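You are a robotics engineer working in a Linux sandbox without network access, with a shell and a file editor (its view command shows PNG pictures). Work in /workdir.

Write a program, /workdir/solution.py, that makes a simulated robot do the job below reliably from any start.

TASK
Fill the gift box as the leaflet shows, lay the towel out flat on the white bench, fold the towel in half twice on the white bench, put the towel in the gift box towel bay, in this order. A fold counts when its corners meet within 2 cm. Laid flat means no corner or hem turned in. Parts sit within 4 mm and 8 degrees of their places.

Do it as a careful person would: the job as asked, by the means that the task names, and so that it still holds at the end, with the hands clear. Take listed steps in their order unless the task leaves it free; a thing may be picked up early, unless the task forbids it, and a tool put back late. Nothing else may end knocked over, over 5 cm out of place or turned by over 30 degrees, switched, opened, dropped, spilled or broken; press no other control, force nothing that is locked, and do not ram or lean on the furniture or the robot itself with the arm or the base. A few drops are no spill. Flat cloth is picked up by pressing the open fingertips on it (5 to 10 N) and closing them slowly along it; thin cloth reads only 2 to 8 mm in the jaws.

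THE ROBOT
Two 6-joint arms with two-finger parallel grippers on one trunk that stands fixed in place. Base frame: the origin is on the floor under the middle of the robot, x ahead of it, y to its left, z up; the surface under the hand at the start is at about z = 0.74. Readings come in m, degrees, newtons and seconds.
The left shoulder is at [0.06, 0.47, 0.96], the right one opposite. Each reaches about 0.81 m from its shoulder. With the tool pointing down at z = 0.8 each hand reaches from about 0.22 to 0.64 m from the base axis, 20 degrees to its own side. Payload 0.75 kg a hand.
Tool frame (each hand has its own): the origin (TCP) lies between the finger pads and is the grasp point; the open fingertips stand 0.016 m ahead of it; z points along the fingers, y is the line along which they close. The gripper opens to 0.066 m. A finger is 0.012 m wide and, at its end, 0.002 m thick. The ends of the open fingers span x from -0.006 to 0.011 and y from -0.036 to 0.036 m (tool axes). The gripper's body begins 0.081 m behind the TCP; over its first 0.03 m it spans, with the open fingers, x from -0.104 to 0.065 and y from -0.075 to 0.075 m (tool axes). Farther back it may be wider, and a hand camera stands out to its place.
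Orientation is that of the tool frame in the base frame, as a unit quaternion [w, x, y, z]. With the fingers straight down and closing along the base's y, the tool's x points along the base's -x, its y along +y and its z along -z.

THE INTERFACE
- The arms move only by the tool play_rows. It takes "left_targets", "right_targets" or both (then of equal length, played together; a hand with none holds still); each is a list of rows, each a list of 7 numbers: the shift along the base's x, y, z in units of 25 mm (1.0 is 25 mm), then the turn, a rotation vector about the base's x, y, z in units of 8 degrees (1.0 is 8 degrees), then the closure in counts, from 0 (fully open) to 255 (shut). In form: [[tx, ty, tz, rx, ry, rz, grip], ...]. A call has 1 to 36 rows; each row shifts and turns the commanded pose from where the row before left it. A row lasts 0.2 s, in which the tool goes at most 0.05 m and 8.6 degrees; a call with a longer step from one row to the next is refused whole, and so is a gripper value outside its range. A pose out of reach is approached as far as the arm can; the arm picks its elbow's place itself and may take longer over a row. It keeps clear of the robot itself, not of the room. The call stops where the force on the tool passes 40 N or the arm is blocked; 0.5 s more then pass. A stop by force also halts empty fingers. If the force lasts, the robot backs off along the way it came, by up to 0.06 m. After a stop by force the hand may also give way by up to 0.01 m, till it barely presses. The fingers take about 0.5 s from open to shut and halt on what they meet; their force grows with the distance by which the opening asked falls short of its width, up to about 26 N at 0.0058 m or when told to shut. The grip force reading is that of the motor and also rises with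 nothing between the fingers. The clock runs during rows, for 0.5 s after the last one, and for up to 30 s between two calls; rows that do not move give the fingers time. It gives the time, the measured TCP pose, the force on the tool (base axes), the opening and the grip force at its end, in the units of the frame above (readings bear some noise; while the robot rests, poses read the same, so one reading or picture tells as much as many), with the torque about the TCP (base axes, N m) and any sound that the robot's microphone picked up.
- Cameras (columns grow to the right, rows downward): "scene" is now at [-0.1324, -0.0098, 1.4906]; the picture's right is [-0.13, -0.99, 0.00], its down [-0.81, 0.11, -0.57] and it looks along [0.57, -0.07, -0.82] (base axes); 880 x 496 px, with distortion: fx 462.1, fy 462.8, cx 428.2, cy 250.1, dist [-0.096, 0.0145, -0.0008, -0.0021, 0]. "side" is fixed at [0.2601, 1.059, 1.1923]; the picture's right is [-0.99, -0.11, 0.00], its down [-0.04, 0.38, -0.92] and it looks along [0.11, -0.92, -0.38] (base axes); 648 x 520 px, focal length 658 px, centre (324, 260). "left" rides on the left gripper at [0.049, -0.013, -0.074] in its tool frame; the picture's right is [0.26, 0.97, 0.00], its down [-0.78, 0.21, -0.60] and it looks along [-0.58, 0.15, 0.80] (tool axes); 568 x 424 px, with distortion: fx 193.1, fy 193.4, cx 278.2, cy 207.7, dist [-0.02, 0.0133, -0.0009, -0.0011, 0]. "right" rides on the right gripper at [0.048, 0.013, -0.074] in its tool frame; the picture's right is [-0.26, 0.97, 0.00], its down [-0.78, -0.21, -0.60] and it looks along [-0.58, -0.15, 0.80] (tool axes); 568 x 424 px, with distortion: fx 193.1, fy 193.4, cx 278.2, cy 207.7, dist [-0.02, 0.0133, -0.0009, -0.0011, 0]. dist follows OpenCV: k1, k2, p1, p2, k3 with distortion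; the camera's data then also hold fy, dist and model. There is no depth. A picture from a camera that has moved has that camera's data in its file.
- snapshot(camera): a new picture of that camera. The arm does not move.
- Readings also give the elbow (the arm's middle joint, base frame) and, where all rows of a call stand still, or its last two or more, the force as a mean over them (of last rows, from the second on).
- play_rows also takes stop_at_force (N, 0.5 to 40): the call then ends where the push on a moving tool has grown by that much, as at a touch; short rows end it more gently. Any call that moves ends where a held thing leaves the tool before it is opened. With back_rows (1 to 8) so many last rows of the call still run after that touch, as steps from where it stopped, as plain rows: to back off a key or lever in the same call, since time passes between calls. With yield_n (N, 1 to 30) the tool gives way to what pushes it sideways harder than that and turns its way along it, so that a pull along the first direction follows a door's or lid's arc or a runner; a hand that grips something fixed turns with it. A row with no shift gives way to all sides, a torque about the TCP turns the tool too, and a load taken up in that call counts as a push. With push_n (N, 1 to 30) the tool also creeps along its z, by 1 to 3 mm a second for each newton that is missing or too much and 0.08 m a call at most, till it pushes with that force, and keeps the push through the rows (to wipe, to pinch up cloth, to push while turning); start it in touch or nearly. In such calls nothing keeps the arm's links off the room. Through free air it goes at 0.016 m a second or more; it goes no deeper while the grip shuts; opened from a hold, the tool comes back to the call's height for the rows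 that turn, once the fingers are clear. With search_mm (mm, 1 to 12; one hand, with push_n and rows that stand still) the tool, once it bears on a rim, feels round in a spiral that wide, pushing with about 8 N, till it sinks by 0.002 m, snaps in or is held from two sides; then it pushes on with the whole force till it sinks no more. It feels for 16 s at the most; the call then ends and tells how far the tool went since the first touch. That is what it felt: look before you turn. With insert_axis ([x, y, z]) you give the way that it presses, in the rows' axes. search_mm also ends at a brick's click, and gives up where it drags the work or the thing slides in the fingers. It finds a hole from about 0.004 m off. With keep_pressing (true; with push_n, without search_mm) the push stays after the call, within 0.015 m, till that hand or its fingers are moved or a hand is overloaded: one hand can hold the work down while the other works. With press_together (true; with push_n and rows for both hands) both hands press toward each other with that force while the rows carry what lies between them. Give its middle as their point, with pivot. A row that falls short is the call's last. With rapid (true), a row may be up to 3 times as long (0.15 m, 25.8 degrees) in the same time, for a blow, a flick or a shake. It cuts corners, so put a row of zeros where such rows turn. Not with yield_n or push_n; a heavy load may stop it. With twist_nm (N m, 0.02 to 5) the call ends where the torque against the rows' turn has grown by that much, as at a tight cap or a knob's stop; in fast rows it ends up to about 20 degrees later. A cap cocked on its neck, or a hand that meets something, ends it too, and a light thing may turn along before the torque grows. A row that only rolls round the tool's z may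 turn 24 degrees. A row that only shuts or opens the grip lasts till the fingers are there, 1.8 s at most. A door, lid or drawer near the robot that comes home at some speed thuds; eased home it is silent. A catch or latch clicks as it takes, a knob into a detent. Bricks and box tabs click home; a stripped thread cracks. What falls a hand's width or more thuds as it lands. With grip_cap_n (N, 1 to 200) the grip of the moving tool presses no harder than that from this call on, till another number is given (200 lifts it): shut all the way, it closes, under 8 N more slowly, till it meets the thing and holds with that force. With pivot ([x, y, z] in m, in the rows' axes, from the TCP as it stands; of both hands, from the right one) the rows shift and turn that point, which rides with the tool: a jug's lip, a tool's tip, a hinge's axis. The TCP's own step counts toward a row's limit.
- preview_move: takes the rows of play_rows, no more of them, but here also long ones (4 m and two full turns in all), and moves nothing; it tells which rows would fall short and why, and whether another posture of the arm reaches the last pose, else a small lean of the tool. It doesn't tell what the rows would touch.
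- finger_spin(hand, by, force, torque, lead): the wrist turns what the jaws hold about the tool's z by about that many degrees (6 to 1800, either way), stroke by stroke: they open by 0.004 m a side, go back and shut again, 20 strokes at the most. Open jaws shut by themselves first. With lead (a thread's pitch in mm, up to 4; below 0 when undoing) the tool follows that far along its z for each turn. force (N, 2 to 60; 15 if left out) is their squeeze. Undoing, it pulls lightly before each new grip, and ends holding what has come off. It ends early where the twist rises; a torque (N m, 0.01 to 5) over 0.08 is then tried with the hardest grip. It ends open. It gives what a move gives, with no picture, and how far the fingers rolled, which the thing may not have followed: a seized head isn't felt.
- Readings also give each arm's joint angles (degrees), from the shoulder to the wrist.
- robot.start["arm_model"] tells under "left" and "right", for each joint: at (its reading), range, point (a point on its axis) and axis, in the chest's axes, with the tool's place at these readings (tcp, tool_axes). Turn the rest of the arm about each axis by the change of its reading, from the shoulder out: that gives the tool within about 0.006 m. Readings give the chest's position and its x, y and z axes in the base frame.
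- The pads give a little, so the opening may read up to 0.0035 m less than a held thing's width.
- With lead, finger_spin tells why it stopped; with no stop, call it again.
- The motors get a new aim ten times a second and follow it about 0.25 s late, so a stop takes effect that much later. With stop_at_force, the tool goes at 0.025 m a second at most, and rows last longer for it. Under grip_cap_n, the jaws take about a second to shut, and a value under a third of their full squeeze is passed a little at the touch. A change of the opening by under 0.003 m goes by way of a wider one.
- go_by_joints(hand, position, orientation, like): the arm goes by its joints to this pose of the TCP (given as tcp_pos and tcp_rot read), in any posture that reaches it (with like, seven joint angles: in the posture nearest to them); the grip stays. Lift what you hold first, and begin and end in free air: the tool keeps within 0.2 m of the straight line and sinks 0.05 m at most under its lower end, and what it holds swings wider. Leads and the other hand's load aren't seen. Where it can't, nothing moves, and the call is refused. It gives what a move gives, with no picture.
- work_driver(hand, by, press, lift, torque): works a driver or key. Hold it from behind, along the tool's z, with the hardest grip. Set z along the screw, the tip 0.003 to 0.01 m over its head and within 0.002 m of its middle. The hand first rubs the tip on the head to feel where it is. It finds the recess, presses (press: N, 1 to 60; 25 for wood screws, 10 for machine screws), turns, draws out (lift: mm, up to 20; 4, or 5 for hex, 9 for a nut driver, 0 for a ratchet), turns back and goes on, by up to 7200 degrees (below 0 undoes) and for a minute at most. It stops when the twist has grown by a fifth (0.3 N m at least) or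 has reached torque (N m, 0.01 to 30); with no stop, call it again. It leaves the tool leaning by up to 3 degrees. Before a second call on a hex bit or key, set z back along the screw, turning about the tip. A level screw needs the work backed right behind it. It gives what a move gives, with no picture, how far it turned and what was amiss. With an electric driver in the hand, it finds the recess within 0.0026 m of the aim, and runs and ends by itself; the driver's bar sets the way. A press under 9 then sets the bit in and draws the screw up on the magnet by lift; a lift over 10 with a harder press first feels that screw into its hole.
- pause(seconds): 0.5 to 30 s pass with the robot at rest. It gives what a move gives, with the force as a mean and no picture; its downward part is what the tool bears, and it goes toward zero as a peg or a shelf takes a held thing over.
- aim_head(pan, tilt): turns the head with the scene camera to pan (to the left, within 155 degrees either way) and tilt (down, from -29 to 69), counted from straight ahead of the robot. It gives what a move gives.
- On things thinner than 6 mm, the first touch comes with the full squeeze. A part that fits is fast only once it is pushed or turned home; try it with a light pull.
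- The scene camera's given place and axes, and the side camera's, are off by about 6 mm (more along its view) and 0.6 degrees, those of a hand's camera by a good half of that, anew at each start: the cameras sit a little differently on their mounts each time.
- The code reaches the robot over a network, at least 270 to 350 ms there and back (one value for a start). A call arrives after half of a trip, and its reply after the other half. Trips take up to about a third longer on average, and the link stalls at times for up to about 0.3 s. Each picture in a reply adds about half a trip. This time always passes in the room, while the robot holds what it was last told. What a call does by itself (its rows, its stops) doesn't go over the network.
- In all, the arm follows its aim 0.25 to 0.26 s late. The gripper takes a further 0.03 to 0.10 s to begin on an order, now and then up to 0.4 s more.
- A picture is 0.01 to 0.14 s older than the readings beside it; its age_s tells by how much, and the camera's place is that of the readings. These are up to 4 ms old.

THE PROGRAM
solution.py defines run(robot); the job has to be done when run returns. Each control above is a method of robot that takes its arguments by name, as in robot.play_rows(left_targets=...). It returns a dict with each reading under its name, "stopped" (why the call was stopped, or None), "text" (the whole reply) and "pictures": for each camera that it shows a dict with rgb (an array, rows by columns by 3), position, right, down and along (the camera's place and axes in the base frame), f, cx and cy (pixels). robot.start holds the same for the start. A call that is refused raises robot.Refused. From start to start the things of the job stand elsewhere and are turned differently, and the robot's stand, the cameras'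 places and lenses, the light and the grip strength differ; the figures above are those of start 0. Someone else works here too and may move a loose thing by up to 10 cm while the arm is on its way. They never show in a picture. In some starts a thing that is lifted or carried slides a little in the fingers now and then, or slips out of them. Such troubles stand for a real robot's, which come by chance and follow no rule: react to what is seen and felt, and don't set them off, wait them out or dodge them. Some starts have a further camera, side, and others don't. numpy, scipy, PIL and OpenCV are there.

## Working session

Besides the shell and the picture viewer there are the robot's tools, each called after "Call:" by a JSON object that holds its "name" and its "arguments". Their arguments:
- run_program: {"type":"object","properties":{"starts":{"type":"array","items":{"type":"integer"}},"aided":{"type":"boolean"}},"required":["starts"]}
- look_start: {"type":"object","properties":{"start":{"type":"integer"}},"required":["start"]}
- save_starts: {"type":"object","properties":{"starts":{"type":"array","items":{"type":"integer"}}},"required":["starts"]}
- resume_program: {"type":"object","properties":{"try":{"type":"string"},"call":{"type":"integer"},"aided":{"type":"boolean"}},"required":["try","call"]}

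Start 0 reads:
time_s: 0.0
left_tcp_pos: [0.3777, 0.1786, 0.9789]
left_tcp_rot: [-0.008, 0.001, 1.0, 0.008]
left_force: [0.2, -0.1, -0.2]
left_moment: [0.01, 0.01, -0.04]
left_finger_gap: 0.0659
left_grip_force: 0.0
left_joint angles: [42.5, 16.1, 0.0, 84.1, 0.0, 81.1, 42.4]
left_elbow: [0.163, 0.375, 1.2319]
right_tcp_pos: [0.2687, -0.1063, 1.0692]
right_tcp_rot: [-0.005, -0.003, 1.0, -0.009]
right_force: [-0.3, -0.5, -0.4]
right_moment: [-0.02, 0.0, 0.01]
right_finger_gap: 0.0659
right_grip_force: 0.0
right_joint angles: [60.1, 12.9, 0.0, 71.4, 0.1, 96.9, 59.8]
right_elbow: [0.1219, -0.3619, 1.239]
chest position: [0.0001, 0.0001, 0.96]
chest axes: [[1.0, 0.0, 0.0], [0.0, 1.0, 0.0], [0.0, 0.0, 1.0]]
head pan, tilt: [-7.4, 55.2]
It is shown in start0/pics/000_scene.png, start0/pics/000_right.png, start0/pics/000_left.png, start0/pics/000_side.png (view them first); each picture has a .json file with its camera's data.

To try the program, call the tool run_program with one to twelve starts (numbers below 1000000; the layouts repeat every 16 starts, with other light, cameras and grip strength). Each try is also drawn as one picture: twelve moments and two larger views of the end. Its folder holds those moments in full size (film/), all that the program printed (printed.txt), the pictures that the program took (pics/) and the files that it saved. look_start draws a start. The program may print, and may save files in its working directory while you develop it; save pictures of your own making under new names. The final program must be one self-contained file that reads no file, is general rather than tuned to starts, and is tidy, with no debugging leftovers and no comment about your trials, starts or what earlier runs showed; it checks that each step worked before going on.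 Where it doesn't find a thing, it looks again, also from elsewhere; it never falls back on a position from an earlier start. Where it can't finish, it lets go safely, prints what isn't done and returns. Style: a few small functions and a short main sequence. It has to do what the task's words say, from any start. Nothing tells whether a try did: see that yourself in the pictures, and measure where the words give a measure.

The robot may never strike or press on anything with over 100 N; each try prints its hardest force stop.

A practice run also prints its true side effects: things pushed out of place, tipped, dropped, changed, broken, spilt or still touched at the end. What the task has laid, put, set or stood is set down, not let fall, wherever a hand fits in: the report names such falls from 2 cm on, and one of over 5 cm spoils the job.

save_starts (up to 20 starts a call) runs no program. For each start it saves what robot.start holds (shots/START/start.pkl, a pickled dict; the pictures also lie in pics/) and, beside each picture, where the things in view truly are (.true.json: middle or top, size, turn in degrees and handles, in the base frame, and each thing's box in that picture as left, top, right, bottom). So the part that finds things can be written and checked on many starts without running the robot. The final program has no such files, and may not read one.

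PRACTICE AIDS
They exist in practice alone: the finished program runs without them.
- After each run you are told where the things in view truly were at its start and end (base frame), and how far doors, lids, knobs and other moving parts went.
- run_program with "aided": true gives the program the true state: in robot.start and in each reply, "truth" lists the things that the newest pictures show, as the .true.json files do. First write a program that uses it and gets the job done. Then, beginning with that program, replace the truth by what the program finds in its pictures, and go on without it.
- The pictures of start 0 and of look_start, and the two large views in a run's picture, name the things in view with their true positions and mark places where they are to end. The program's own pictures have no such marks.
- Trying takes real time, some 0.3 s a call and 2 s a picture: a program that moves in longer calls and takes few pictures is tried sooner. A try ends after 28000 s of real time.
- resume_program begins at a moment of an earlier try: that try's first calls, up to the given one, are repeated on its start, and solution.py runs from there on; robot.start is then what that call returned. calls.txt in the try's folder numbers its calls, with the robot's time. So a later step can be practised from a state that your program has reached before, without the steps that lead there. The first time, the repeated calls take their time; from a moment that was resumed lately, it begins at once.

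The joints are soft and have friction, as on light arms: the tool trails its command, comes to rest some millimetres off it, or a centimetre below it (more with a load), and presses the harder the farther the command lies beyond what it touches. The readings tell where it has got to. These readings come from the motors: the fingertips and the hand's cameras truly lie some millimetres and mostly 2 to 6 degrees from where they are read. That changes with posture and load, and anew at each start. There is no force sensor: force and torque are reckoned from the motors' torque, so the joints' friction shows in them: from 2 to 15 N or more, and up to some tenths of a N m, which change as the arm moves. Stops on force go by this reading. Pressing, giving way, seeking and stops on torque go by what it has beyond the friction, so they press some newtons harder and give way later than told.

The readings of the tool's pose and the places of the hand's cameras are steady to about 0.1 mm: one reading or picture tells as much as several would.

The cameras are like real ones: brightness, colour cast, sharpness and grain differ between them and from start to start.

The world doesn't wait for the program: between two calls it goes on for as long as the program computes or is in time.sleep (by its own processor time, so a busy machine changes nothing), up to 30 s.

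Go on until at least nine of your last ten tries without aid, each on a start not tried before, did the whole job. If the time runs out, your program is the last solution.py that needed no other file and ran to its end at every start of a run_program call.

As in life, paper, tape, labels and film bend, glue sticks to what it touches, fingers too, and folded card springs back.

```bash
cd /workdir; ls -laR . | head -60; cat start0/pics/*.json; nproc; free -g; python3 -V; pip list 2>/dev/null
```

```text
.:
total 16
drwxr-xr-x  4 agent agent 4096 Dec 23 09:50 .
drwxr-xr-x 22 root  root  4096 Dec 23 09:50 ..
drwxr-xr-x  2 agent agent 4096 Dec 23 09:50 pics
drwxr-xr-x  3 agent agent 4096 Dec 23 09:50 start0

./pics:
total 8
drwxr-xr-x 2 agent agent 4096 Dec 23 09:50 .
drwxr-xr-x 4 agent agent 4096 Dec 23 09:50 ..

./start0:
total 12
drwxr-xr-x 3 agent agent 4096 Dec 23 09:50 .
drwxr-xr-x 4 agent agent 4096 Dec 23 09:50 ..
drwxr-xr-x 2 agent agent 4096 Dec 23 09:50 pics

./start0/pics:
total 1696
drwxr-xr-x 2 agent agent   4096 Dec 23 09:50 .
drwxr-xr-x 3 agent agent   4096 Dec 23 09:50 ..
-rw-r--r-- 1 agent agent    274 Jan  1  1970 000_left.json
-rw-r--r-- 1 agent agent 336790 Jan  1  1970 000_left.png
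-rw-r--r-- 1 agent agent    277 Jan  1  1970 000_right.json
-rw-r--r-- 1 agent agent 311357 Jan  1  1970 000_right.png
-rw-r--r-- 1 agent agent    279 Jan  1  1970 000_scene.json
-rw-r--r-- 1 agent agent 628104 Jan  1  1970 000_scene.png
-rw-r--r-- 1 agent agent    197 Jan  1  1970 000_side.json
-rw-r--r-- 1 agent agent 423244 Jan  1  1970 000_side.png
{"position": [0.3305, 0.1644, 1.0542], "right": [-0.2515, 0.9677, 0.0174], "down": [0.7867, 0.1939, 0.5861], "along": [0.5638, 0.1611, -0.81], "f": 193.1, "cx": 278.2, "cy": 207.7, "fy": 193.4, "dist": [-0.02, 0.0133, -0.0009, -0.0011, 0], "model": "radial", "age_s": 0.045}{"position": [0.2217, -0.0923, 1.1427], "right": [0.2531, 0.9671, -0.0221], "down": [0.7831, -0.1915, 0.5917], "along": [0.568, -0.167, -0.8059], "f": 193.1, "cx": 278.2, "cy": 207.7, "fy": 193.4, "dist": [-0.02, 0.0133, -0.0009, -0.0011, 0], "model": "radial", "age_s": 0.021}{"position": [-0.1324, -0.0098, 1.4906], "right": [-0.1292, -0.9916, 0.0], "down": [-0.8141, 0.1061, -0.571], "along": [0.5662, -0.0738, -0.8209], "f": 462.1, "cx": 428.2, "cy": 250.1, "fy": 462.8, "dist": [-0.096, 0.0145, -0.0008, -0.0021, 0], "model": "radial", "age_s": 0.029}{"position": [0.2601, 1.059, 1.1923], "right": [-0.9935, -0.1142, 0.0], "down": [-0.0435, 0.378, -0.9248], "along": [0.1056, -0.9187, -0.3805], "f": 658.0, "cx": 324.0, "cy": 260.0, "age_s": 0.035}2
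               total        used        free      shared  buff/cache   available
Mem:               3           0           3           0           0           3
Swap:              0           0           0
Python 3.13.15
```

View /workdir/start0/pics/000_scene.png

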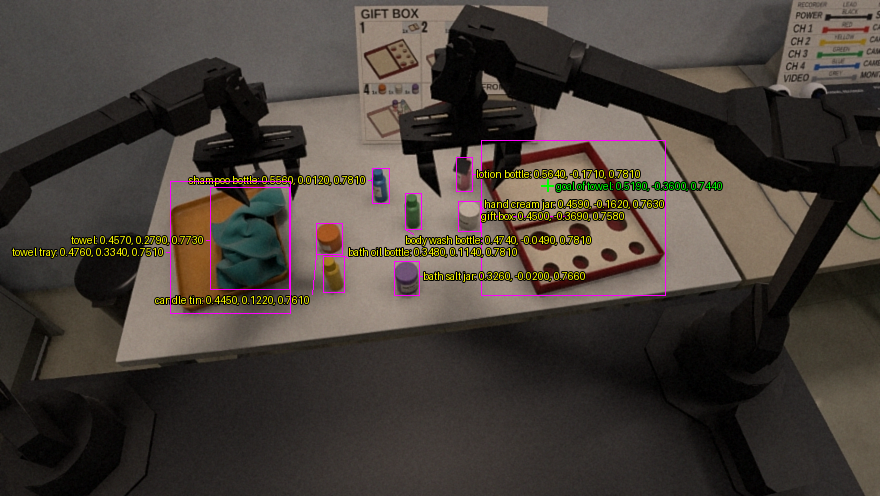

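View /workdir/start0/pics/000_right.png

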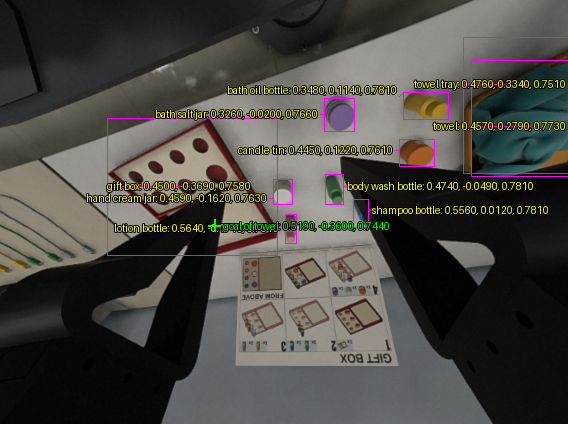

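View /workdir/start0/pics/000_left.png

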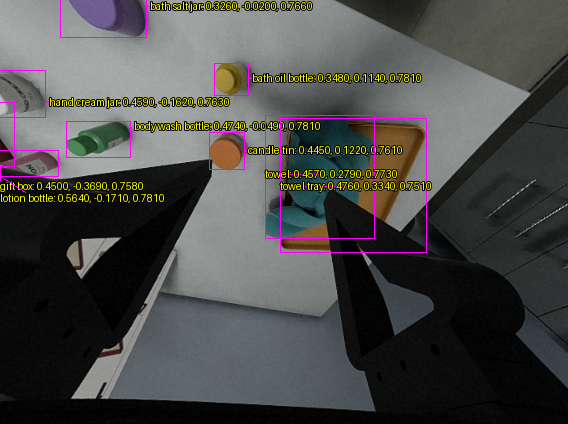

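View /workdir/start0/pics/000_side.png

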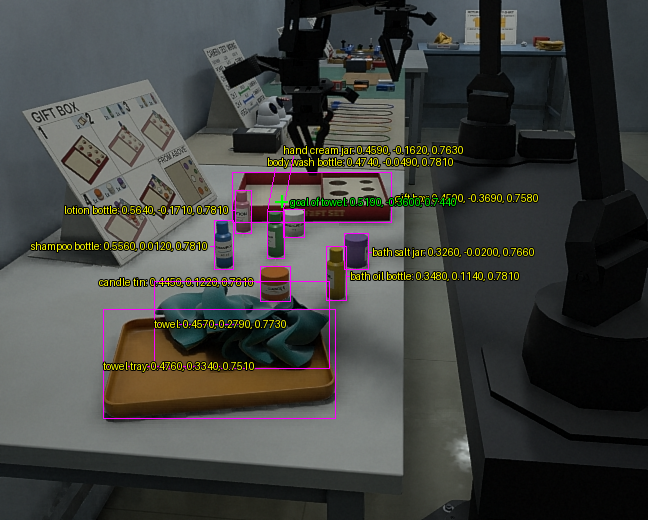

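Call:
{"name": "save_starts", "arguments": {"starts": [0,1,2,3,4,5,6,7,8,9,10,11,12,13,14,15]}}

```text
shots/0: start.pkl, pics/000_scene.true.json, pics/000_right.true.json, pics/000_left.true.json, pics/000_side.true.json
shots/1: start.pkl, pics/000_scene.true.json, pics/000_right.true.json, pics/000_left.true.json, pics/000_side.true.json
shots/2: start.pkl, pics/000_scene.true.json, pics/000_right.true.json, pics/000_left.true.json, pics/000_side.true.json
shots/3: start.pkl, pics/000_scene.true.json, pics/000_right.true.json, pics/000_left.true.json, pics/000_side.true.json
shots/4: start.pkl, pics/000_scene.true.json, pics/000_right.true.json, pics/000_left.true.json, pics/000_side.true.json
shots/5: start.pkl, pics/000_scene.true.json, pics/000_right.true.json, pics/000_left.true.json, pics/000_side.true.json
shots/6: start.pkl, pics/000_scene.true.json, pics/000_right.true.json, pics/000_left.true.json, pics/000_side.true.json
shots/7: start.pkl, pics/000_scene.true.json, pics/000_right.true.json, pics/000_left.true.json, pics/000_side.true.json
shots/8: start.pkl, pics/000_scene.true.json, pics/000_right.true.json, pics/000_left.true.json, pics/000_side.true.json
shots/9: start.pkl, pics/000_scene.true.json, pics/000_right.true.json, pics/000_left.true.json, pics/000_side.true.json
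shots/10: start.pkl, pics/000_scene.true.json, pics/000_right.true.json, pics/000_left.true.json, pics/000_side.true.json
shots/11: start.pkl, pics/000_scene.true.json, pics/000_right.true.json, pics/000_left.true.json, pics/000_side.true.json
shots/12: start.pkl, pics/000_scene.true.json, pics/000_right.true.json, pics/000_left.true.json, pics/000_side.true.json
shots/13: start.pkl, pics/000_scene.true.json, pics/000_right.true.json, pics/000_left.true.json, pics/000_side.true.json
shots/14: start.pkl, pics/000_scene.true.json, pics/000_right.true.json, pics/000_left.true.json, pics/000_side.true.json
shots/15: start.pkl, pics/000_scene.true.json, pics/000_right.true.json, pics/000_left.true.json, pics/000_side.true.json
```

```bash
cd /workdir; ls -R shots | head -40; python3 -c "
import numpy, scipy, cv2, PIL
print(numpy.__version__, scipy.__version__, cv2.__version__, PIL.__version__)"; python3 -c "import matplotlib; print(matplotlib.__version__)"; python3 -c "import mujoco"; python3 -c "import sklearn"; python3 -c "import skimage"; which gcc g++
```

```text
shots:
0
1
10
11
12
13
14
15
2
3
4
5
6
7
8
9

shots/0:
pics
start.pkl

shots/0/pics:
000_left.json
000_left.png
000_left.true.json
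000_right.json
000_right.png
000_right.true.json
000_scene.json
000_scene.png
000_scene.true.json
000_side.json
000_side.png
000_side.true.json

shots/1:
pics
start.pkl

2.3.5 1.16.1 4.12.0 12.3.0Traceback (most recent call last):
  File "<string>", line 1, in <module>
    import matplotlib; print(matplotlib.__version__)
    ^^^^^^^^^^^^^^^^^
ModuleNotFoundError: No module named 'matplotlib'
Traceback (most recent call last):
  File "<string>", line 1, in <module>
    import sklearn
ModuleNotFoundError: No module named 'sklearn'
Traceback (most recent call last):
  File "<string>", line 1, in <module>
    import skimage
ModuleNotFoundError: No module named 'skimage'
which: no gcc in (/usr/local/sbin:/usr/local/bin:/usr/sbin:/usr/bin:/sbin:/bin)
which: no g++ in (/usr/local/sbin:/usr/local/bin:/usr/sbin:/usr/bin:/sbin:/bin)
```

```bash
cd /workdir; cat shots/0/pics/000_scene.true.json; echo; python3 -c "
import pickle, numpy as np
d=pickle.load(open('shots/0/start.pkl','rb'))
for k,v in d.items():
    if k=='pictures':
        for c,p in v.items(): print(c,{a:(b if a!='rgb' else b.shape) for a,b in p.items()})
    else: print(k,':',v)
"
mkdir -p v; python3 -c "
import cv2, numpy as np
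for g in range(2):
    ims=[cv2.imread(f'shots/{i}/pics/000_scene.png') for i in range(g*8,g*8+8)]
    ims=[cv2.putText(im.copy(),str(g*8+i),(10,30),0,1,(0,255,255),2) for i,im in enumerate(ims)]
    cv2.imwrite(f'v/sc{g}.png',np.vstack([np.hstack(ims[i:i+2]) for i in range(0,8,2)]))
"
```

```text
{"time_s": 0.0, "things": [{"name": "gift box", "centre": [0.45, -0.369, 0.758], "size": [0.33, 0.266, 0.036], "yaw": -173.0, "tilt": 0, "foot_top_z": [0.74, 0.776], "box": [481, 140, 665, 295]}, {"name": "shampoo bottle", "centre": [0.556, 0.012, 0.781], "size": [0.03, 0.03, 0.082], "yaw": -158.0, "tilt": 0, "foot_top_z": [0.74, 0.822], "box": [372, 168, 389, 203]}, {"name": "body wash bottle", "centre": [0.474, -0.049, 0.781], "size": [0.03, 0.03, 0.082], "yaw": 112.0, "tilt": 0, "foot_top_z": [0.74, 0.822], "box": [405, 193, 421, 229]}, {"name": "lotion bottle", "centre": [0.564, -0.171, 0.781], "size": [0.03, 0.03, 0.082], "yaw": 162.0, "tilt": 0, "foot_top_z": [0.74, 0.822], "box": [456, 157, 472, 191]}, {"name": "bath oil bottle", "centre": [0.348, 0.114, 0.781], "size": [0.03, 0.03, 0.082], "yaw": 98.0, "tilt": 0, "foot_top_z": [0.74, 0.822], "box": [323, 256, 344, 292]}, {"name": "bath salt jar", "centre": [0.326, -0.02, 0.766], "size": [0.042, 0.042, 0.052], "yaw": -52.0, "tilt": 0, "foot_top_z": [0.74, 0.792], "box": [394, 261, 419, 295]}, {"name": "hand cream jar", "centre": [0.459, -0.162, 0.763], "size": [0.042, 0.042, 0.046], "yaw": -168.0, "tilt": 0, "foot_top_z": [0.74, 0.786], "box": [458, 201, 480, 231]}, {"name": "candle tin", "centre": [0.445, 0.122, 0.761], "size": [0.046, 0.046, 0.042], "yaw": -161.0, "tilt": 0, "foot_top_z": [0.74, 0.782], "box": [316, 223, 342, 254]}, {"name": "towel", "centre": [0.457, 0.279, 0.773], "corners": [[0.366, 0.336, 0.751],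 [0.377, 0.206, 0.756], [0.6, 0.235, 0.757], [0.53, 0.325, 0.758]], "top_z": 0.826, "own_corners": [[0.359, 0.289, 0.747], [0.447, 0.339, 0.747], [0.6, 0.235, 0.757], [0.488, 0.351, 0.798]], "lies_open": 0.23, "box": [210, 187, 289, 289]}, {"name": "white bench", "top": [0.59, -0.08, 0.74], "size": [1.19, 0.69], "yaw": -90.0}, {"name": "gift box towel bay", "top": [0.519, -0.36, 0.744], "size": [0.182, 0.258], "yaw": -173.0}, {"name": "towel tray", "centre": [0.476, 0.334, 0.751], "size": [0.21, 0.27, 0.022], "yaw": -75.0, "tilt": 0, "foot_top_z": [0.74, 0.762], "box": [170, 181, 290, 313]}]}
stopped : None
text : time_s: 0.0
left_tcp_pos: [0.3777, 0.1786, 0.9789]
left_tcp_rot: [-0.008, 0.001, 1.0, 0.008]
left_force: [0.2, -0.1, -0.2]
left_moment: [0.01, 0.01, -0.04]
left_finger_gap: 0.0659
left_grip_force: 0.0
left_joint angles: [42.5, 16.1, 0.0, 84.1, 0.0, 81.1, 42.4]
left_elbow: [0.163, 0.375, 1.2319]
right_tcp_pos: [0.2687, -0.1063, 1.0692]
right_tcp_rot: [-0.005, -0.003, 1.0, -0.009]
right_force: [-0.3, -0.5, -0.4]
right_moment: [-0.02, 0.0, 0.01]
right_finger_gap: 0.0659
right_grip_force: 0.0
right_joint angles: [60.1, 12.9, 0.0, 71.4, 0.1, 96.9, 59.8]
right_elbow: [0.1219, -0.3619, 1.239]
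chest position: [0.0001, 0.0001, 0.96]
chest axes: [[1.0, 0.0, 0.0], [0.0, 1.0, 0.0], [0.0, 0.0, 1.0]]
head pan, tilt: [-7.4, 55.2]
time_s : 0.0
left_tcp_pos : [0.3777, 0.1786, 0.9789]
left_tcp_rot : [-0.008, 0.001, 1.0, 0.008]
left_force : [0.2, -0.1, -0.2]
left_moment : [0.01, 0.01, -0.04]
left_finger_gap : 0.0659
left_grip_force : 0.0
left_joint angles : [42.5, 16.1, 0.0, 84.1, 0.0, 81.1, 42.4]
left_elbow : [0.163, 0.375, 1.2319]
right_tcp_pos : [0.2687, -0.1063, 1.0692]
right_tcp_rot : [-0.005, -0.003, 1.0, -0.009]
right_force : [-0.3, -0.5, -0.4]
right_moment : [-0.02, 0.0, 0.01]
right_finger_gap : 0.0659
right_grip_force : 0.0
right_joint angles : [60.1, 12.9, 0.0, 71.4, 0.1, 96.9, 59.8]
right_elbow : [0.1219, -0.3619, 1.239]
chest position : [0.0001, 0.0001, 0.96]
chest axes : [[1.0, 0.0, 0.0], [0.0, 1.0, 0.0], [0.0, 0.0, 1.0]]
head pan, tilt : [-7.4, 55.2]
scene {'position': array([-0.1324, -0.0098,  1.4906]), 'right': array([-0.1292, -0.9916,  0.    ]), 'down': array([-0.8141,  0.1061, -0.571 ]), 'along': array([ 0.5662, -0.0738, -0.8209]), 'f': 462.1, 'cx': 428.2, 'cy': 250.1, 'fy': 462.8, 'dist': array([-0.096 ,  0.0145, -0.0008, -0.0021,  0.    ]), 'model': 'radial', 'age_s': 0.029, 'rgb': (496, 880, 3)}
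right {'position': array([ 0.2217, -0.0923,  1.1427]), 'right': array([ 0.2531,  0.9671, -0.0221]), 'down': array([ 0.7831, -0.1915,  0.5917]), 'along': array([ 0.568 , -0.167 , -0.8059]), 'f': 193.1, 'cx': 278.2, 'cy': 207.7, 'fy': 193.4, 'dist': array([-0.02  ,  0.0133, -0.0009, -0.0011,  0.    ]), 'model': 'radial', 'age_s': 0.021, 'rgb': (424, 568, 3)}
left {'position': array([0.3305, 0.1644, 1.0542]), 'right': array([-0.2515,  0.9677,  0.0174]), 'down': array([0.7867, 0.1939, 0.5861]), 'along': array([ 0.5638,  0.1611, -0.81  ]), 'f': 193.1, 'cx': 278.2, 'cy': 207.7, 'fy': 193.4, 'dist': array([-0.02  ,  0.0133, -0.0009, -0.0011,  0.    ]), 'model': 'radial', 'age_s': 0.045, 'rgb': (424, 568, 3)}
side {'position': array([0.2601, 1.059 , 1.1923]), 'right': array([-0.9935, -0.1142,  0.    ]), 'down': array([-0.0435,  0.378 , -0.9248]), 'along': array([ 0.1056, -0.9187, -0.3805]), 'f': 658.0, 'cx': 324.0, 'cy': 260.0, 'age_s': 0.035, 'rgb': (520, 648, 3)}
arm_model : {'left': {'at': [42.54, 16.09, 0.0, 84.15, 0.02, 81.08, 42.36], 'range': [[-175.0, 175.0], [-104.0, 70.0], [0.0, 0.0], [2.0, 178.0], [-175.0, 175.0], [-105.0, 126.0], [-175.0, 175.0]], 'point': [[0.06, 0.47, -0.048], [0.06, 0.47, 0.0], [0.06, 0.47, 0.0], [0.1634, 0.3751, 0.2718], [0.3084, 0.242, 0.2362], [0.3809, 0.1755, 0.2185], [0.3791, 0.1771, 0.1137]], 'axis': [[0.0, 0.0, -1.0], [0.6761, 0.7368, 0.0], [0.0, 0.0, 0.0], [0.6761, 0.7368, 0.0], [-0.7251, 0.6654, 0.1776], [0.6761, 0.7368, -0.0004], [0.0172, -0.0152, 0.9997]], 'slides': [False, False, False, False, False, False, False], 'tcp': [0.3776, 0.1786, 0.0188], 'tool_axes': [[-0.9999, 0.0022, 0.0164], [0.0025, 0.9999, 0.0152], [-0.0164, 0.0152, -0.9998]]}, 'right': {'at': [60.12, 12.9, 0.0, 71.4, 0.06, 96.93, 59.8], 'range': [[-175.0, 175.0], [-104.0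, 70.0], [0.0, 0.0], [2.0, 178.0], [-175.0, 175.0], [-105.0, 126.0], [-175.0, 175.0]], 'point': [[0.06, -0.47, -0.048], [0.06, -0.47, 0.0], [0.06, -0.47, 0.0], [0.1223, -0.3616, 0.2791], [0.2214, -0.189, 0.299], [0.271, -0.1027, 0.3089], [0.2698, -0.1046, 0.2042]], 'axis': [[0.0, 0.0, 1.0], [-0.8671, 0.4981, 0.0], [0.0, 0.0, 0.0], [-0.8671, 0.4981, 0.0], [0.4957, 0.8628, 0.0993], [-0.8672, 0.498, 0.001], [-0.0115, -0.0181, -0.9998]], 'slides': [False, False, False, False, False, False, False], 'tcp': [0.2687, -0.1064, 0.1092], 'tool_axes': [[-0.9999, -0.0048, 0.0108], [-0.005, 0.9998, -0.018], [-0.0107, -0.0181, -0.9998]]}}
```

View /workdir/v/sc0.png

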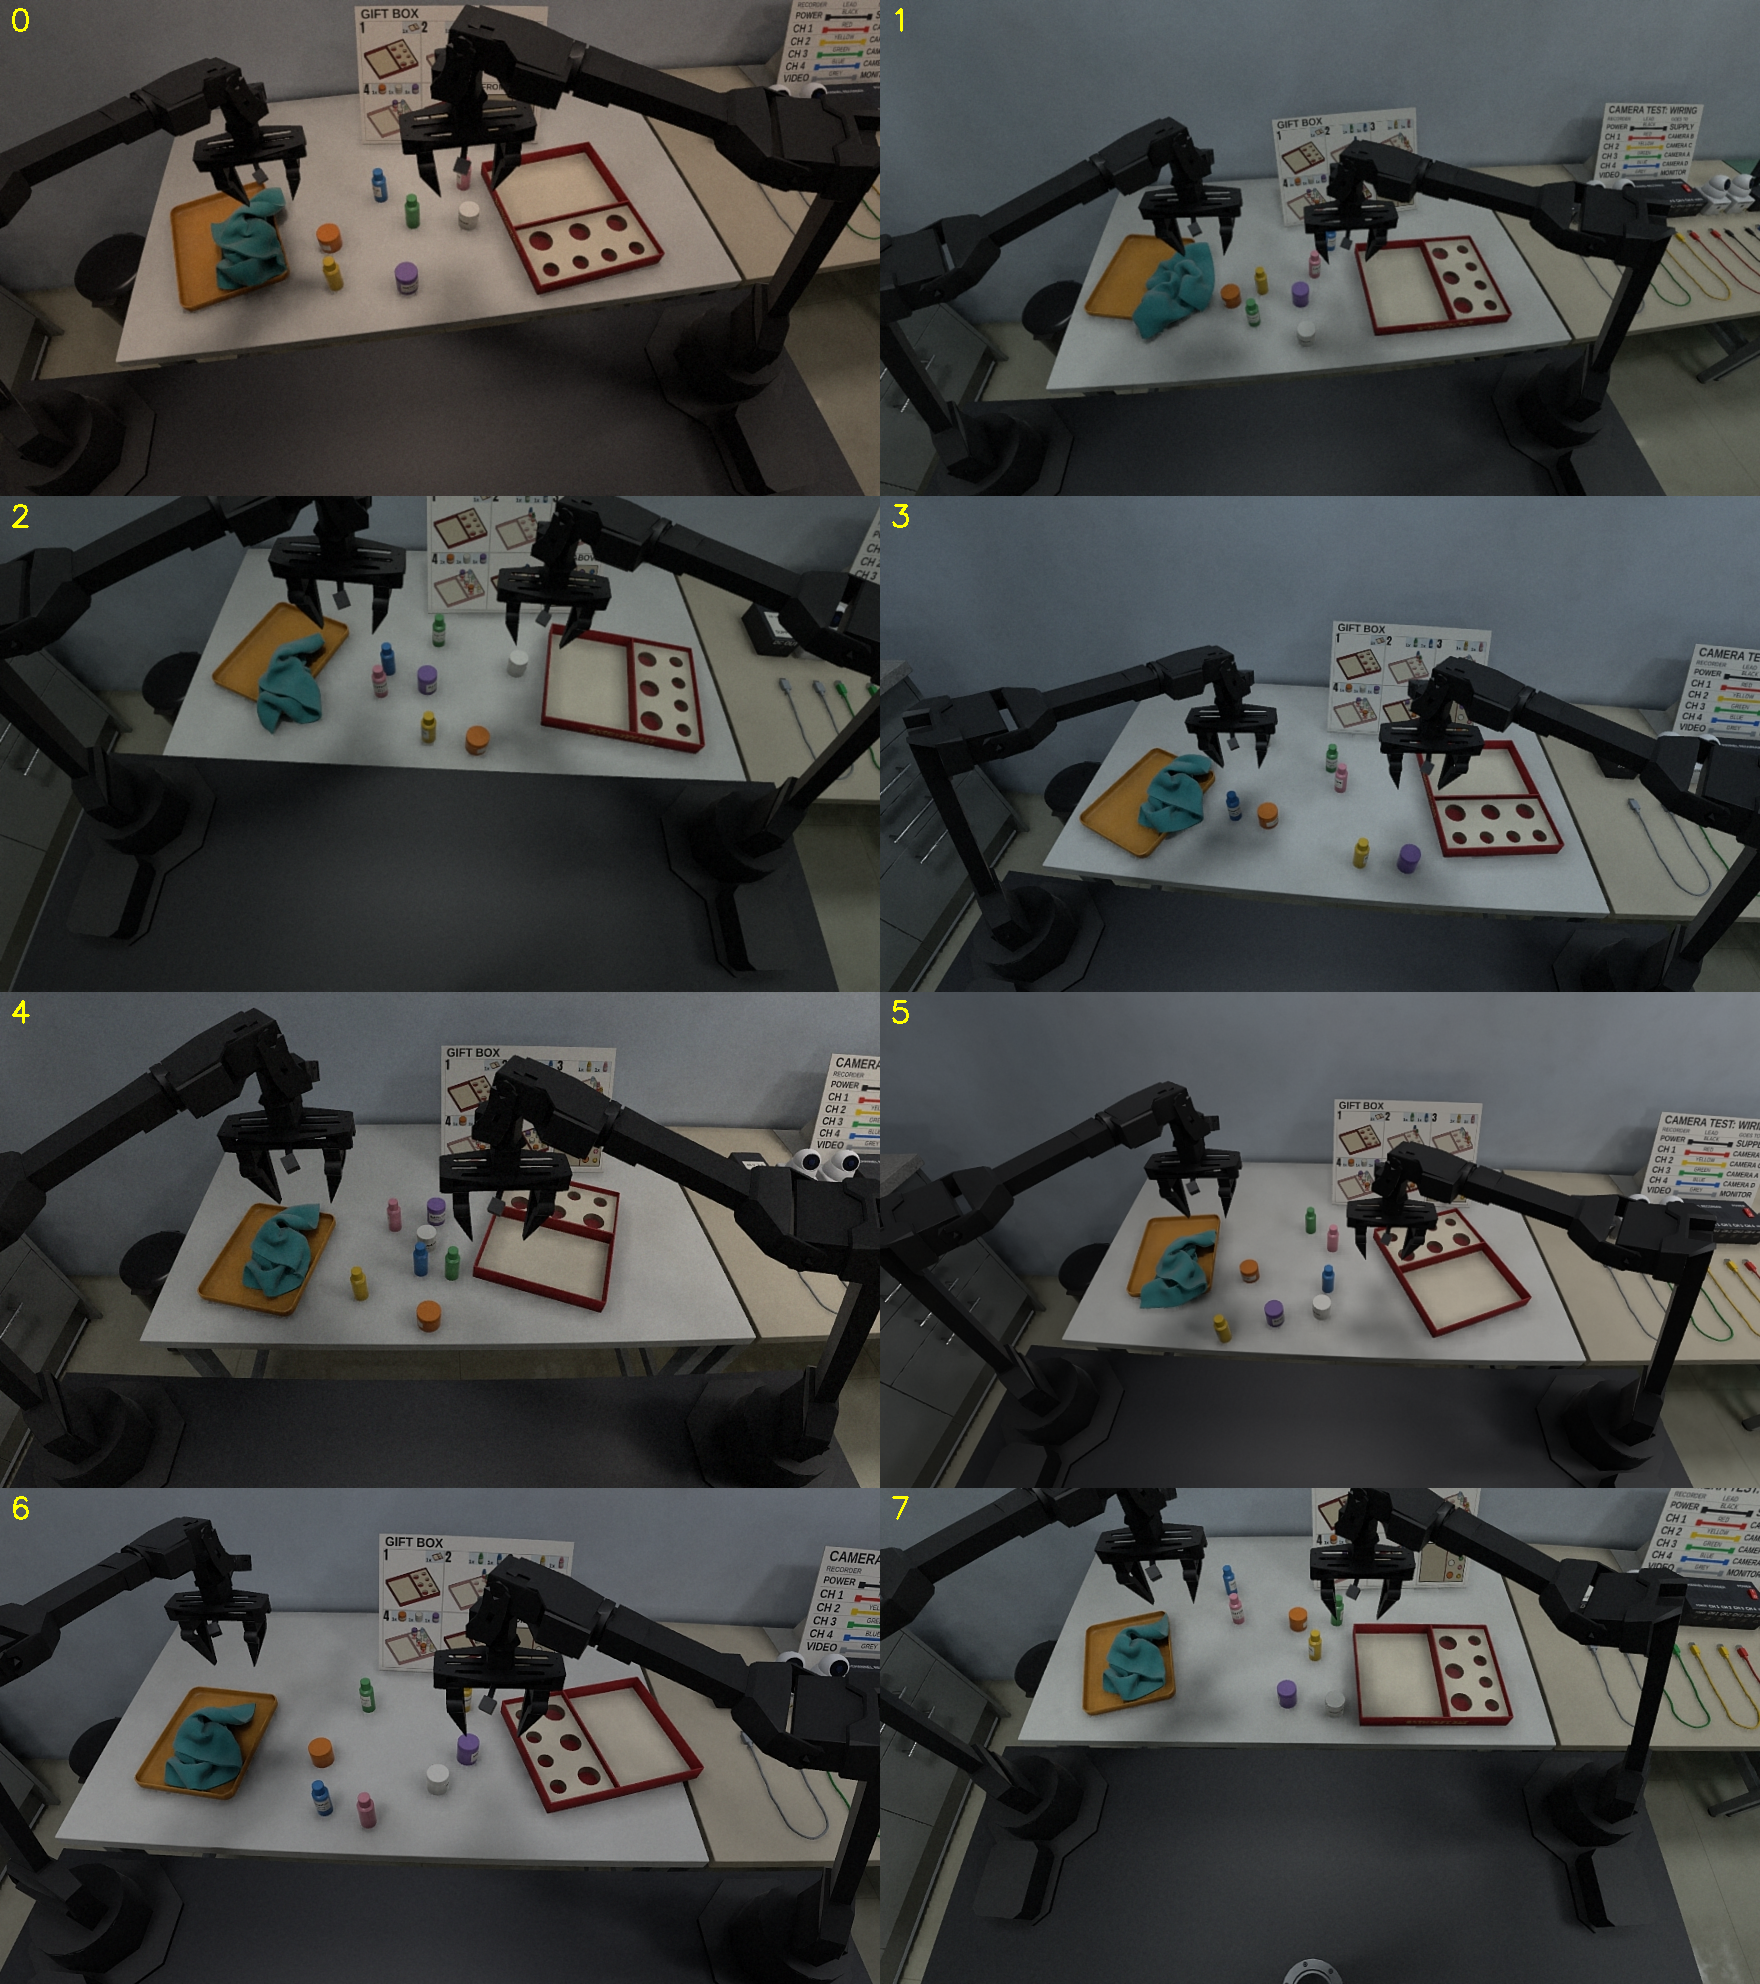

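View /workdir/v/sc1.png

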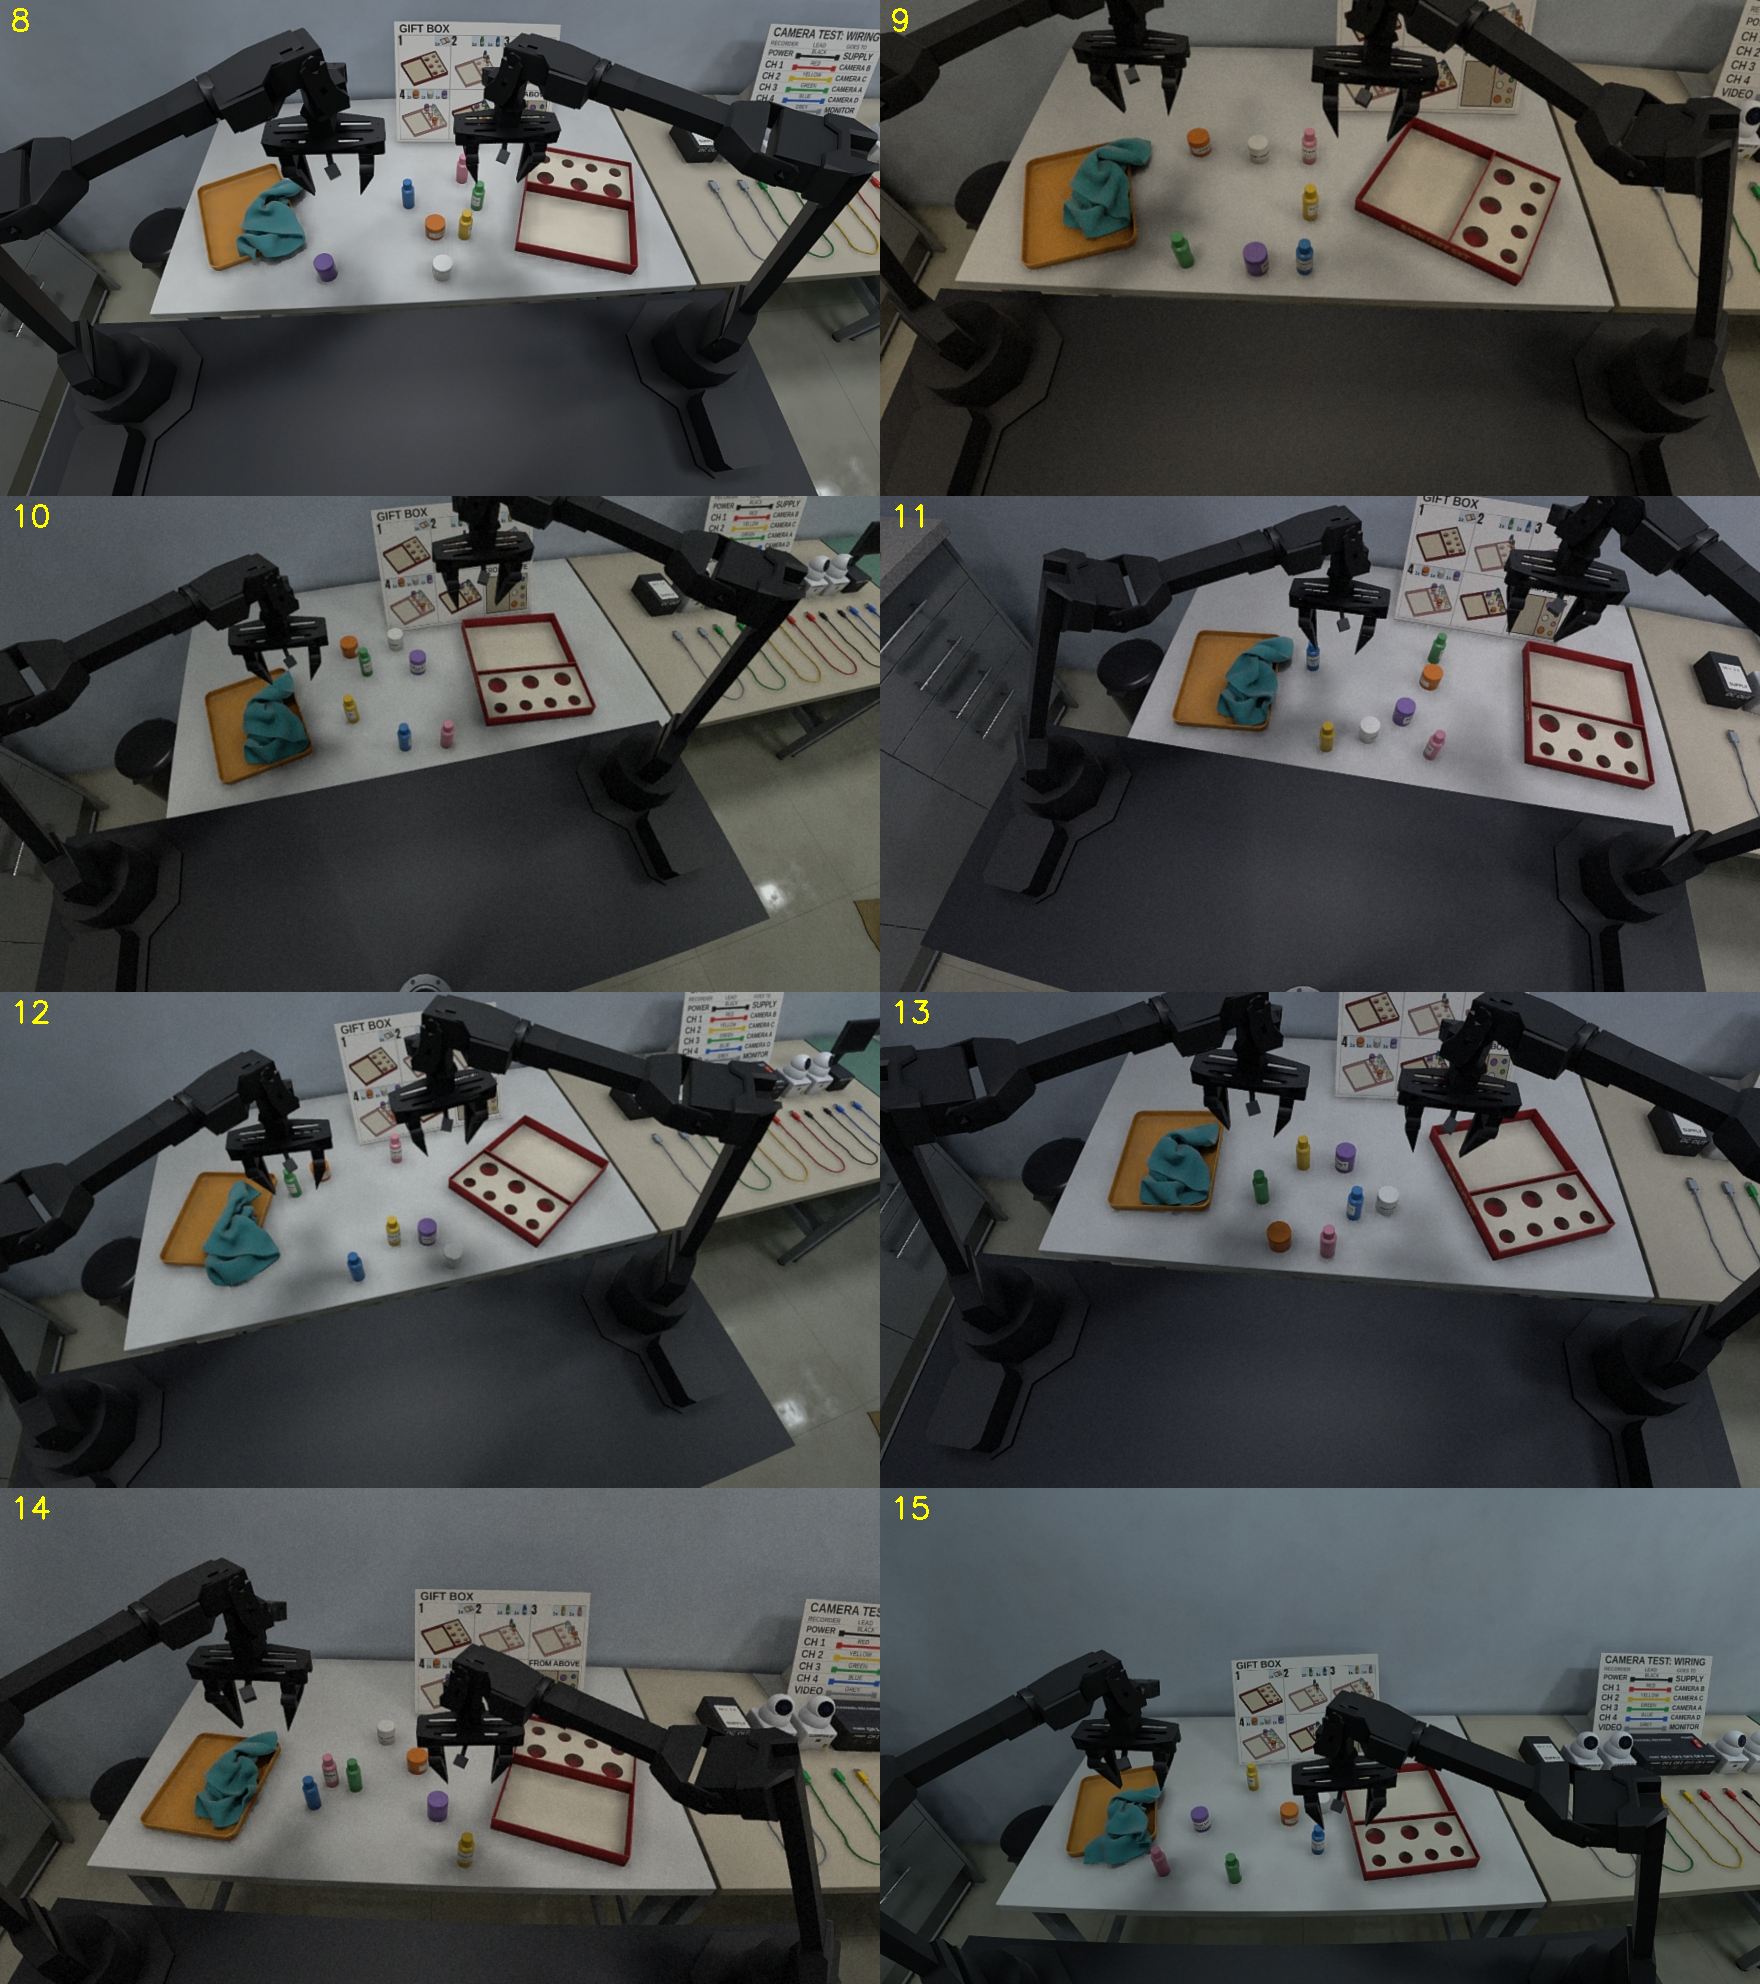

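```bash
cd /workdir; python3 -c "
import json,pickle,glob
for i in range(16):
    T={}
    for f in glob.glob(f'shots/{i}/pics/*.true.json'):
        for t in json.load(open(f))['things']: T[t['name']]=t
    d=pickle.load(open(f'shots/{i}/start.pkl','rb'))
    print(i,list(d['pictures']),d['head pan, tilt'],d['pictures']['scene']['position'],d['pictures']['scene']['f'])
    print('   box',T['gift box']['centre'],T['gift box']['yaw'],T['gift box']['size'],'bench',T['white bench']['top'],T['white bench']['size'],T['white bench']['yaw'],'tray',T['towel tray']['centre'],T['towel tray']['yaw'])
    print('   ',[ (n[:6],t['centre'][:2]) for n,t in T.items() if 'bottle' in n or 'jar' in n or 'tin' in n])
    print('   ',T['towel']['own_corners'],T['towel']['lies_open'], [n for n in T if n not in ('gift box','white bench','towel tray','towel','gift box towel bay') and not ('bottle' in n or 'jar' in n or 'tin' in n)])
"
```

```text
0 ['scene', 'right', 'left', 'side'] [-7.4, 55.2] [-0.1324 -0.0098  1.4906] 462.1
   box [0.45, -0.369, 0.758] -173.0 [0.33, 0.266, 0.036] bench [0.59, -0.08, 0.74] [1.19, 0.69] -90.0 tray [0.476, 0.334, 0.751] -75.0
    [('shampo', [0.556, 0.012]), ('body w', [0.474, -0.049]), ('lotion', [0.564, -0.171]), ('bath o', [0.348, 0.114]), ('bath s', [0.326, -0.02]), ('hand c', [0.459, -0.162]), ('candle', [0.445, 0.122])]
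    [[0.359, 0.289, 0.747], [0.447, 0.339, 0.747], [0.6, 0.235, 0.757], [0.488, 0.351, 0.798]] 0.23 []
1 ['scene', 'right', 'left', 'side'] [-5.5, 46.6] [-0.1233 -0.0081  1.5026] 374.1
   box [0.439, -0.372, 0.758] -90.0 [0.33, 0.266, 0.036] bench [0.59, -0.08, 0.74] [1.19, 0.69] -90.0 tray [0.537, 0.355, 0.751] -102.0
    [('shampo', [0.595, -0.143]), ('body w', [0.373, 0.066]), ('lotion', [0.504, -0.09]), ('bath o', [0.464, 0.046]), ('bath s', [0.423, -0.047]), ('hand c', [0.316, -0.051]), ('candle', [0.438, 0.121])]
    [[0.365, 0.278, 0.743], [0.453, 0.3, 0.747], [0.618, 0.201, 0.743], [0.413, 0.191, 0.743]] 0.32 []
2 ['scene', 'right', 'left', 'side'] [2.7, 60.8] [-0.1386  0.0033  1.4835] 421.2Traceback (most recent call last):
  File "<string>", line 9, in <module>
    print('   box',T['gift box']['centre'],T['gift box']['yaw'],T['gift box']['size'],'bench',T['white bench']['top'],T['white bench']['size'],T['white bench']['yaw'],'tray',T['towel tray']['centre'],T['towel tray']['yaw'])
                                                                                                                                                                              ~^^^^^^^^^^^^^^
KeyError: 'towel tray'
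```

```bash
cd /workdir; python3 -c "
import json,pickle,glob
for i in range(16):
    T={}
    for f in glob.glob(f'shots/{i}/pics/*.true.json'):
        for t in json.load(open(f))['things']: T[t['name']]=t
    d=pickle.load(open(f'shots/{i}/start.pkl','rb'))
    g=lambda n,k:T.get(n,{}).get(k)
    print(i,'side' in d['pictures'],d['pictures']['scene']['f'],'box',g('gift box','centre')[:2],g('gift box','yaw'),'bench',g('white bench','top'),g('white bench','size'),g('white bench','yaw'),'tray',g('towel tray','centre'),g('towel tray','yaw'),[n for n in T if n not in ('gift box','white bench','towel tray','towel','gift box towel bay') and not ('bottle' in n or 'jar' in n or 'tin' in n)])
    print('   ',[ tuple(t['centre'][:2]) for n,t in T.items() if 'bottle' in n or 'jar' in n or 'tin' in n])
"
python3 -c "
import cv2, numpy as np, os
ims=[]
for i in range(16):
    f=f'shots/{i}/pics/000_side.png'
    if os.path.exists(f): print(i, open(f.replace('png','json')).read()[:60])
"
```

```text
0 True 462.1 box [0.45, -0.369] -173.0 bench [0.59, -0.08, 0.74] [1.19, 0.69] -90.0 tray [0.476, 0.334, 0.751] -75.0 []
    [(0.556, 0.012), (0.474, -0.049), (0.564, -0.171), (0.348, 0.114), (0.326, -0.02), (0.459, -0.162), (0.445, 0.122)]
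1 True 374.1 box [0.439, -0.372] -90.0 bench [0.59, -0.08, 0.74] [1.19, 0.69] -90.0 tray [0.537, 0.355, 0.751] -102.0 []
    [(0.595, -0.143), (0.373, 0.066), (0.504, -0.09), (0.464, 0.046), (0.423, -0.047), (0.316, -0.051), (0.438, 0.121)]
2 True 421.2 box [0.437, -0.391] -99.0 bench [0.54, -0.03, 0.74] [1.19, 0.69] -90.0 tray None None []
    [(0.46, 0.12), (0.548, 0.013), (0.399, 0.131), (0.292, 0.023), (0.417, 0.033), (0.475, -0.163), (0.277, -0.073)]
3 True 401.4 box [0.526, -0.361] -174.0 bench [0.59, 0.02, 0.74] [1.19, 0.69] -90.0 tray [0.439, 0.439, 0.751] -112.0 []
    [(0.416, 0.223), (0.585, 0.01), (0.522, -0.015), (0.322, -0.064), (0.324, -0.164), (0.659, 0.201), (0.41, 0.145)]
4 True 454.9 box [0.553, -0.26] -20.0 bench [0.64, -0.03, 0.74] [1.19, 0.69] -90.0 tray [0.495, 0.35, 0.751] -102.0 []
    [(0.459, 0.028), (0.449, -0.036), (0.584, 0.088), (0.399, 0.147), (0.608, -0.005), (0.529, 0.016), (0.337, 0.011)]
5 True 374.0 box [0.491, -0.3] 21.0 bench [0.59, 0.02, 0.74] [1.19, 0.69] -90.0 tray [0.507, 0.41, 0.751] -83.0 []
    [(0.418, 0.005), (0.616, 0.056), (0.551, -0.005), (0.272, 0.232), (0.324, 0.124), (0.348, 0.018), (0.447, 0.201)]
6 True 473.7 box [0.504, -0.318] 106.0 bench [0.59, 0.12, 0.74] [1.19, 0.69] -90.0 tray [0.479, 0.483, 0.751] -96.0 []
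    [(0.327, 0.215), (0.587, 0.164), (0.305, 0.132), (0.594, -0.044), (0.458, -0.049), (0.386, 0.008), (0.443, 0.239)]
7 True 391.3 box [0.417, -0.258] -89.0 bench [0.59, 0.07, 0.74] [1.19, 0.69] -90.0 tray [0.453, 0.45, 0.751] -75.0 []
    [(0.693, 0.227), (0.585, -0.052), (0.589, 0.198), (0.472, 0.002), (0.345, 0.062), (0.321, -0.041), (0.572, 0.044)]
8 True 397.1 box [0.471, -0.405] -18.0 bench [0.59, -0.03, 0.74] [1.19, 0.69] -90.0 tray None None []
    [(0.504, 0.006), (0.489, -0.159), (0.58, -0.132), (0.404, -0.119), (0.319, 0.187), (0.305, -0.06), (0.416, -0.052)]
9 True 482.3 box [0.467, -0.27] -119.0 bench [0.59, 0.07, 0.74] [1.19, 0.69] -90.0 tray [0.423, 0.477, 0.751] -71.0 []
    [(0.295, 0.027), (0.3, 0.241), (0.556, 0.029), (0.413, 0.022), (0.295, 0.112), (0.558, 0.133), (0.576, 0.259)]
10 True 375.9 box [0.449, -0.406] 175.0 bench [0.54, -0.13, 0.74] [1.19, 0.69] -90.0 tray [0.421, 0.268, 0.751] -78.0 []
    [(0.286, -0.063), (0.521, -0.01), (0.273, -0.156), (0.387, 0.042), (0.504, -0.139), (0.598, -0.099), (0.6, 0.023)]
11 True 408.3 box [0.469, -0.52] 176.0 bench [0.54, -0.13, 0.74] [1.19, 0.69] -90.0 tray [0.411, 0.288, 0.751] -85.0 []
    [(0.486, 0.108), (0.562, -0.175), (0.299, -0.174), (0.278, 0.043), (0.377, -0.109), (0.32, -0.039), (0.488, -0.165)]
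12 True 396.9 box [0.47, -0.436] 123.0 bench [0.59, -0.08, 0.74] [1.19, 0.69] -90.0 tray [0.528, 0.32, 0.751] -107.0 []
    [(0.298, 0.027), (0.565, 0.143), (0.617, -0.122), (0.366, -0.066), (0.355, -0.139), (0.283, -0.178), (0.608, 0.074)]
13 True 449.4 box [0.491, -0.385] -161.0 bench [0.59, -0.03, 0.74] [1.19, 0.69] -90.0 tray [0.482, 0.356, 0.751] -86.0 []
    [(0.375, -0.043), (0.398, 0.143), (0.285, 0.003), (0.493, 0.068), (0.5, -0.019), (0.399, -0.107), (0.298, 0.095)]
14 True 467.2 box [0.531, -0.286] -18.0 bench [0.64, 0.07, 0.74] [1.19, 0.69] -90.0 tray [0.502, 0.478, 0.751] -96.0 []
    [(0.46, 0.252), (0.512, 0.173), (0.522, 0.225), (0.34, -0.057), (0.448, -0.004), (0.661, 0.121), (0.575, 0.044)]
15 True 398.7 box [0.534, -0.25] -174.0 bench [0.64, 0.07, 0.74] [1.19, 0.69] -90.0 tray None None []
    [(0.442, -0.035), (0.367, 0.15), (0.384, 0.313), (0.65, 0.134), (0.515, 0.25), (0.571, -0.049), (0.536, 0.033)]
0 {"position": [0.2601, 1.059, 1.1923], "right": [-0.9935, -0.
1 {"position": [0.0763, -1.0466, 1.3909], "right": [0.8227, -0
2 {"position": [0.1574, -1.1494, 1.2321], "right": [0.9041, -0
3 {"position": [0.2014, -1.0461, 1.4047], "right": [0.9223, -0
4 {"position": [0.035, -1.0639, 1.2154], "right": [0.8097, -0.
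5 {"position": [0.129, -1.4571, 1.3288], "right": [0.949, -0.3
6 {"position": [-0.0147, -0.8607, 1.2362], "right": [0.8, -0.6
7 {"position": [0.0559, -1.7345, 1.4005], "right": [0.9417, -0
8 {"position": [0.1001, 1.387, 1.307], "right": [-0.9752, -0.2
9 {"position": [0.0724, -0.903, 1.3985], "right": [0.8381, -0.
10 {"position": [0.1306, -1.1935, 1.25], "right": [0.8849, -0.4
11 {"position": [0.671, -1.2556, 1.2974], "right": [0.9864, 0.1
12 {"position": [0.2615, -1.1981, 1.2506], "right": [0.9359, -0
13 {"position": [0.1594, -1.0395, 1.3635], "right": [0.8608, -0
14 {"position": [0.0992, 1.1801, 1.1537], "right": [-0.9578, -0
15 {"position": [0.1377, -0.9613, 1.2287], "right": [0.8471, -0
```

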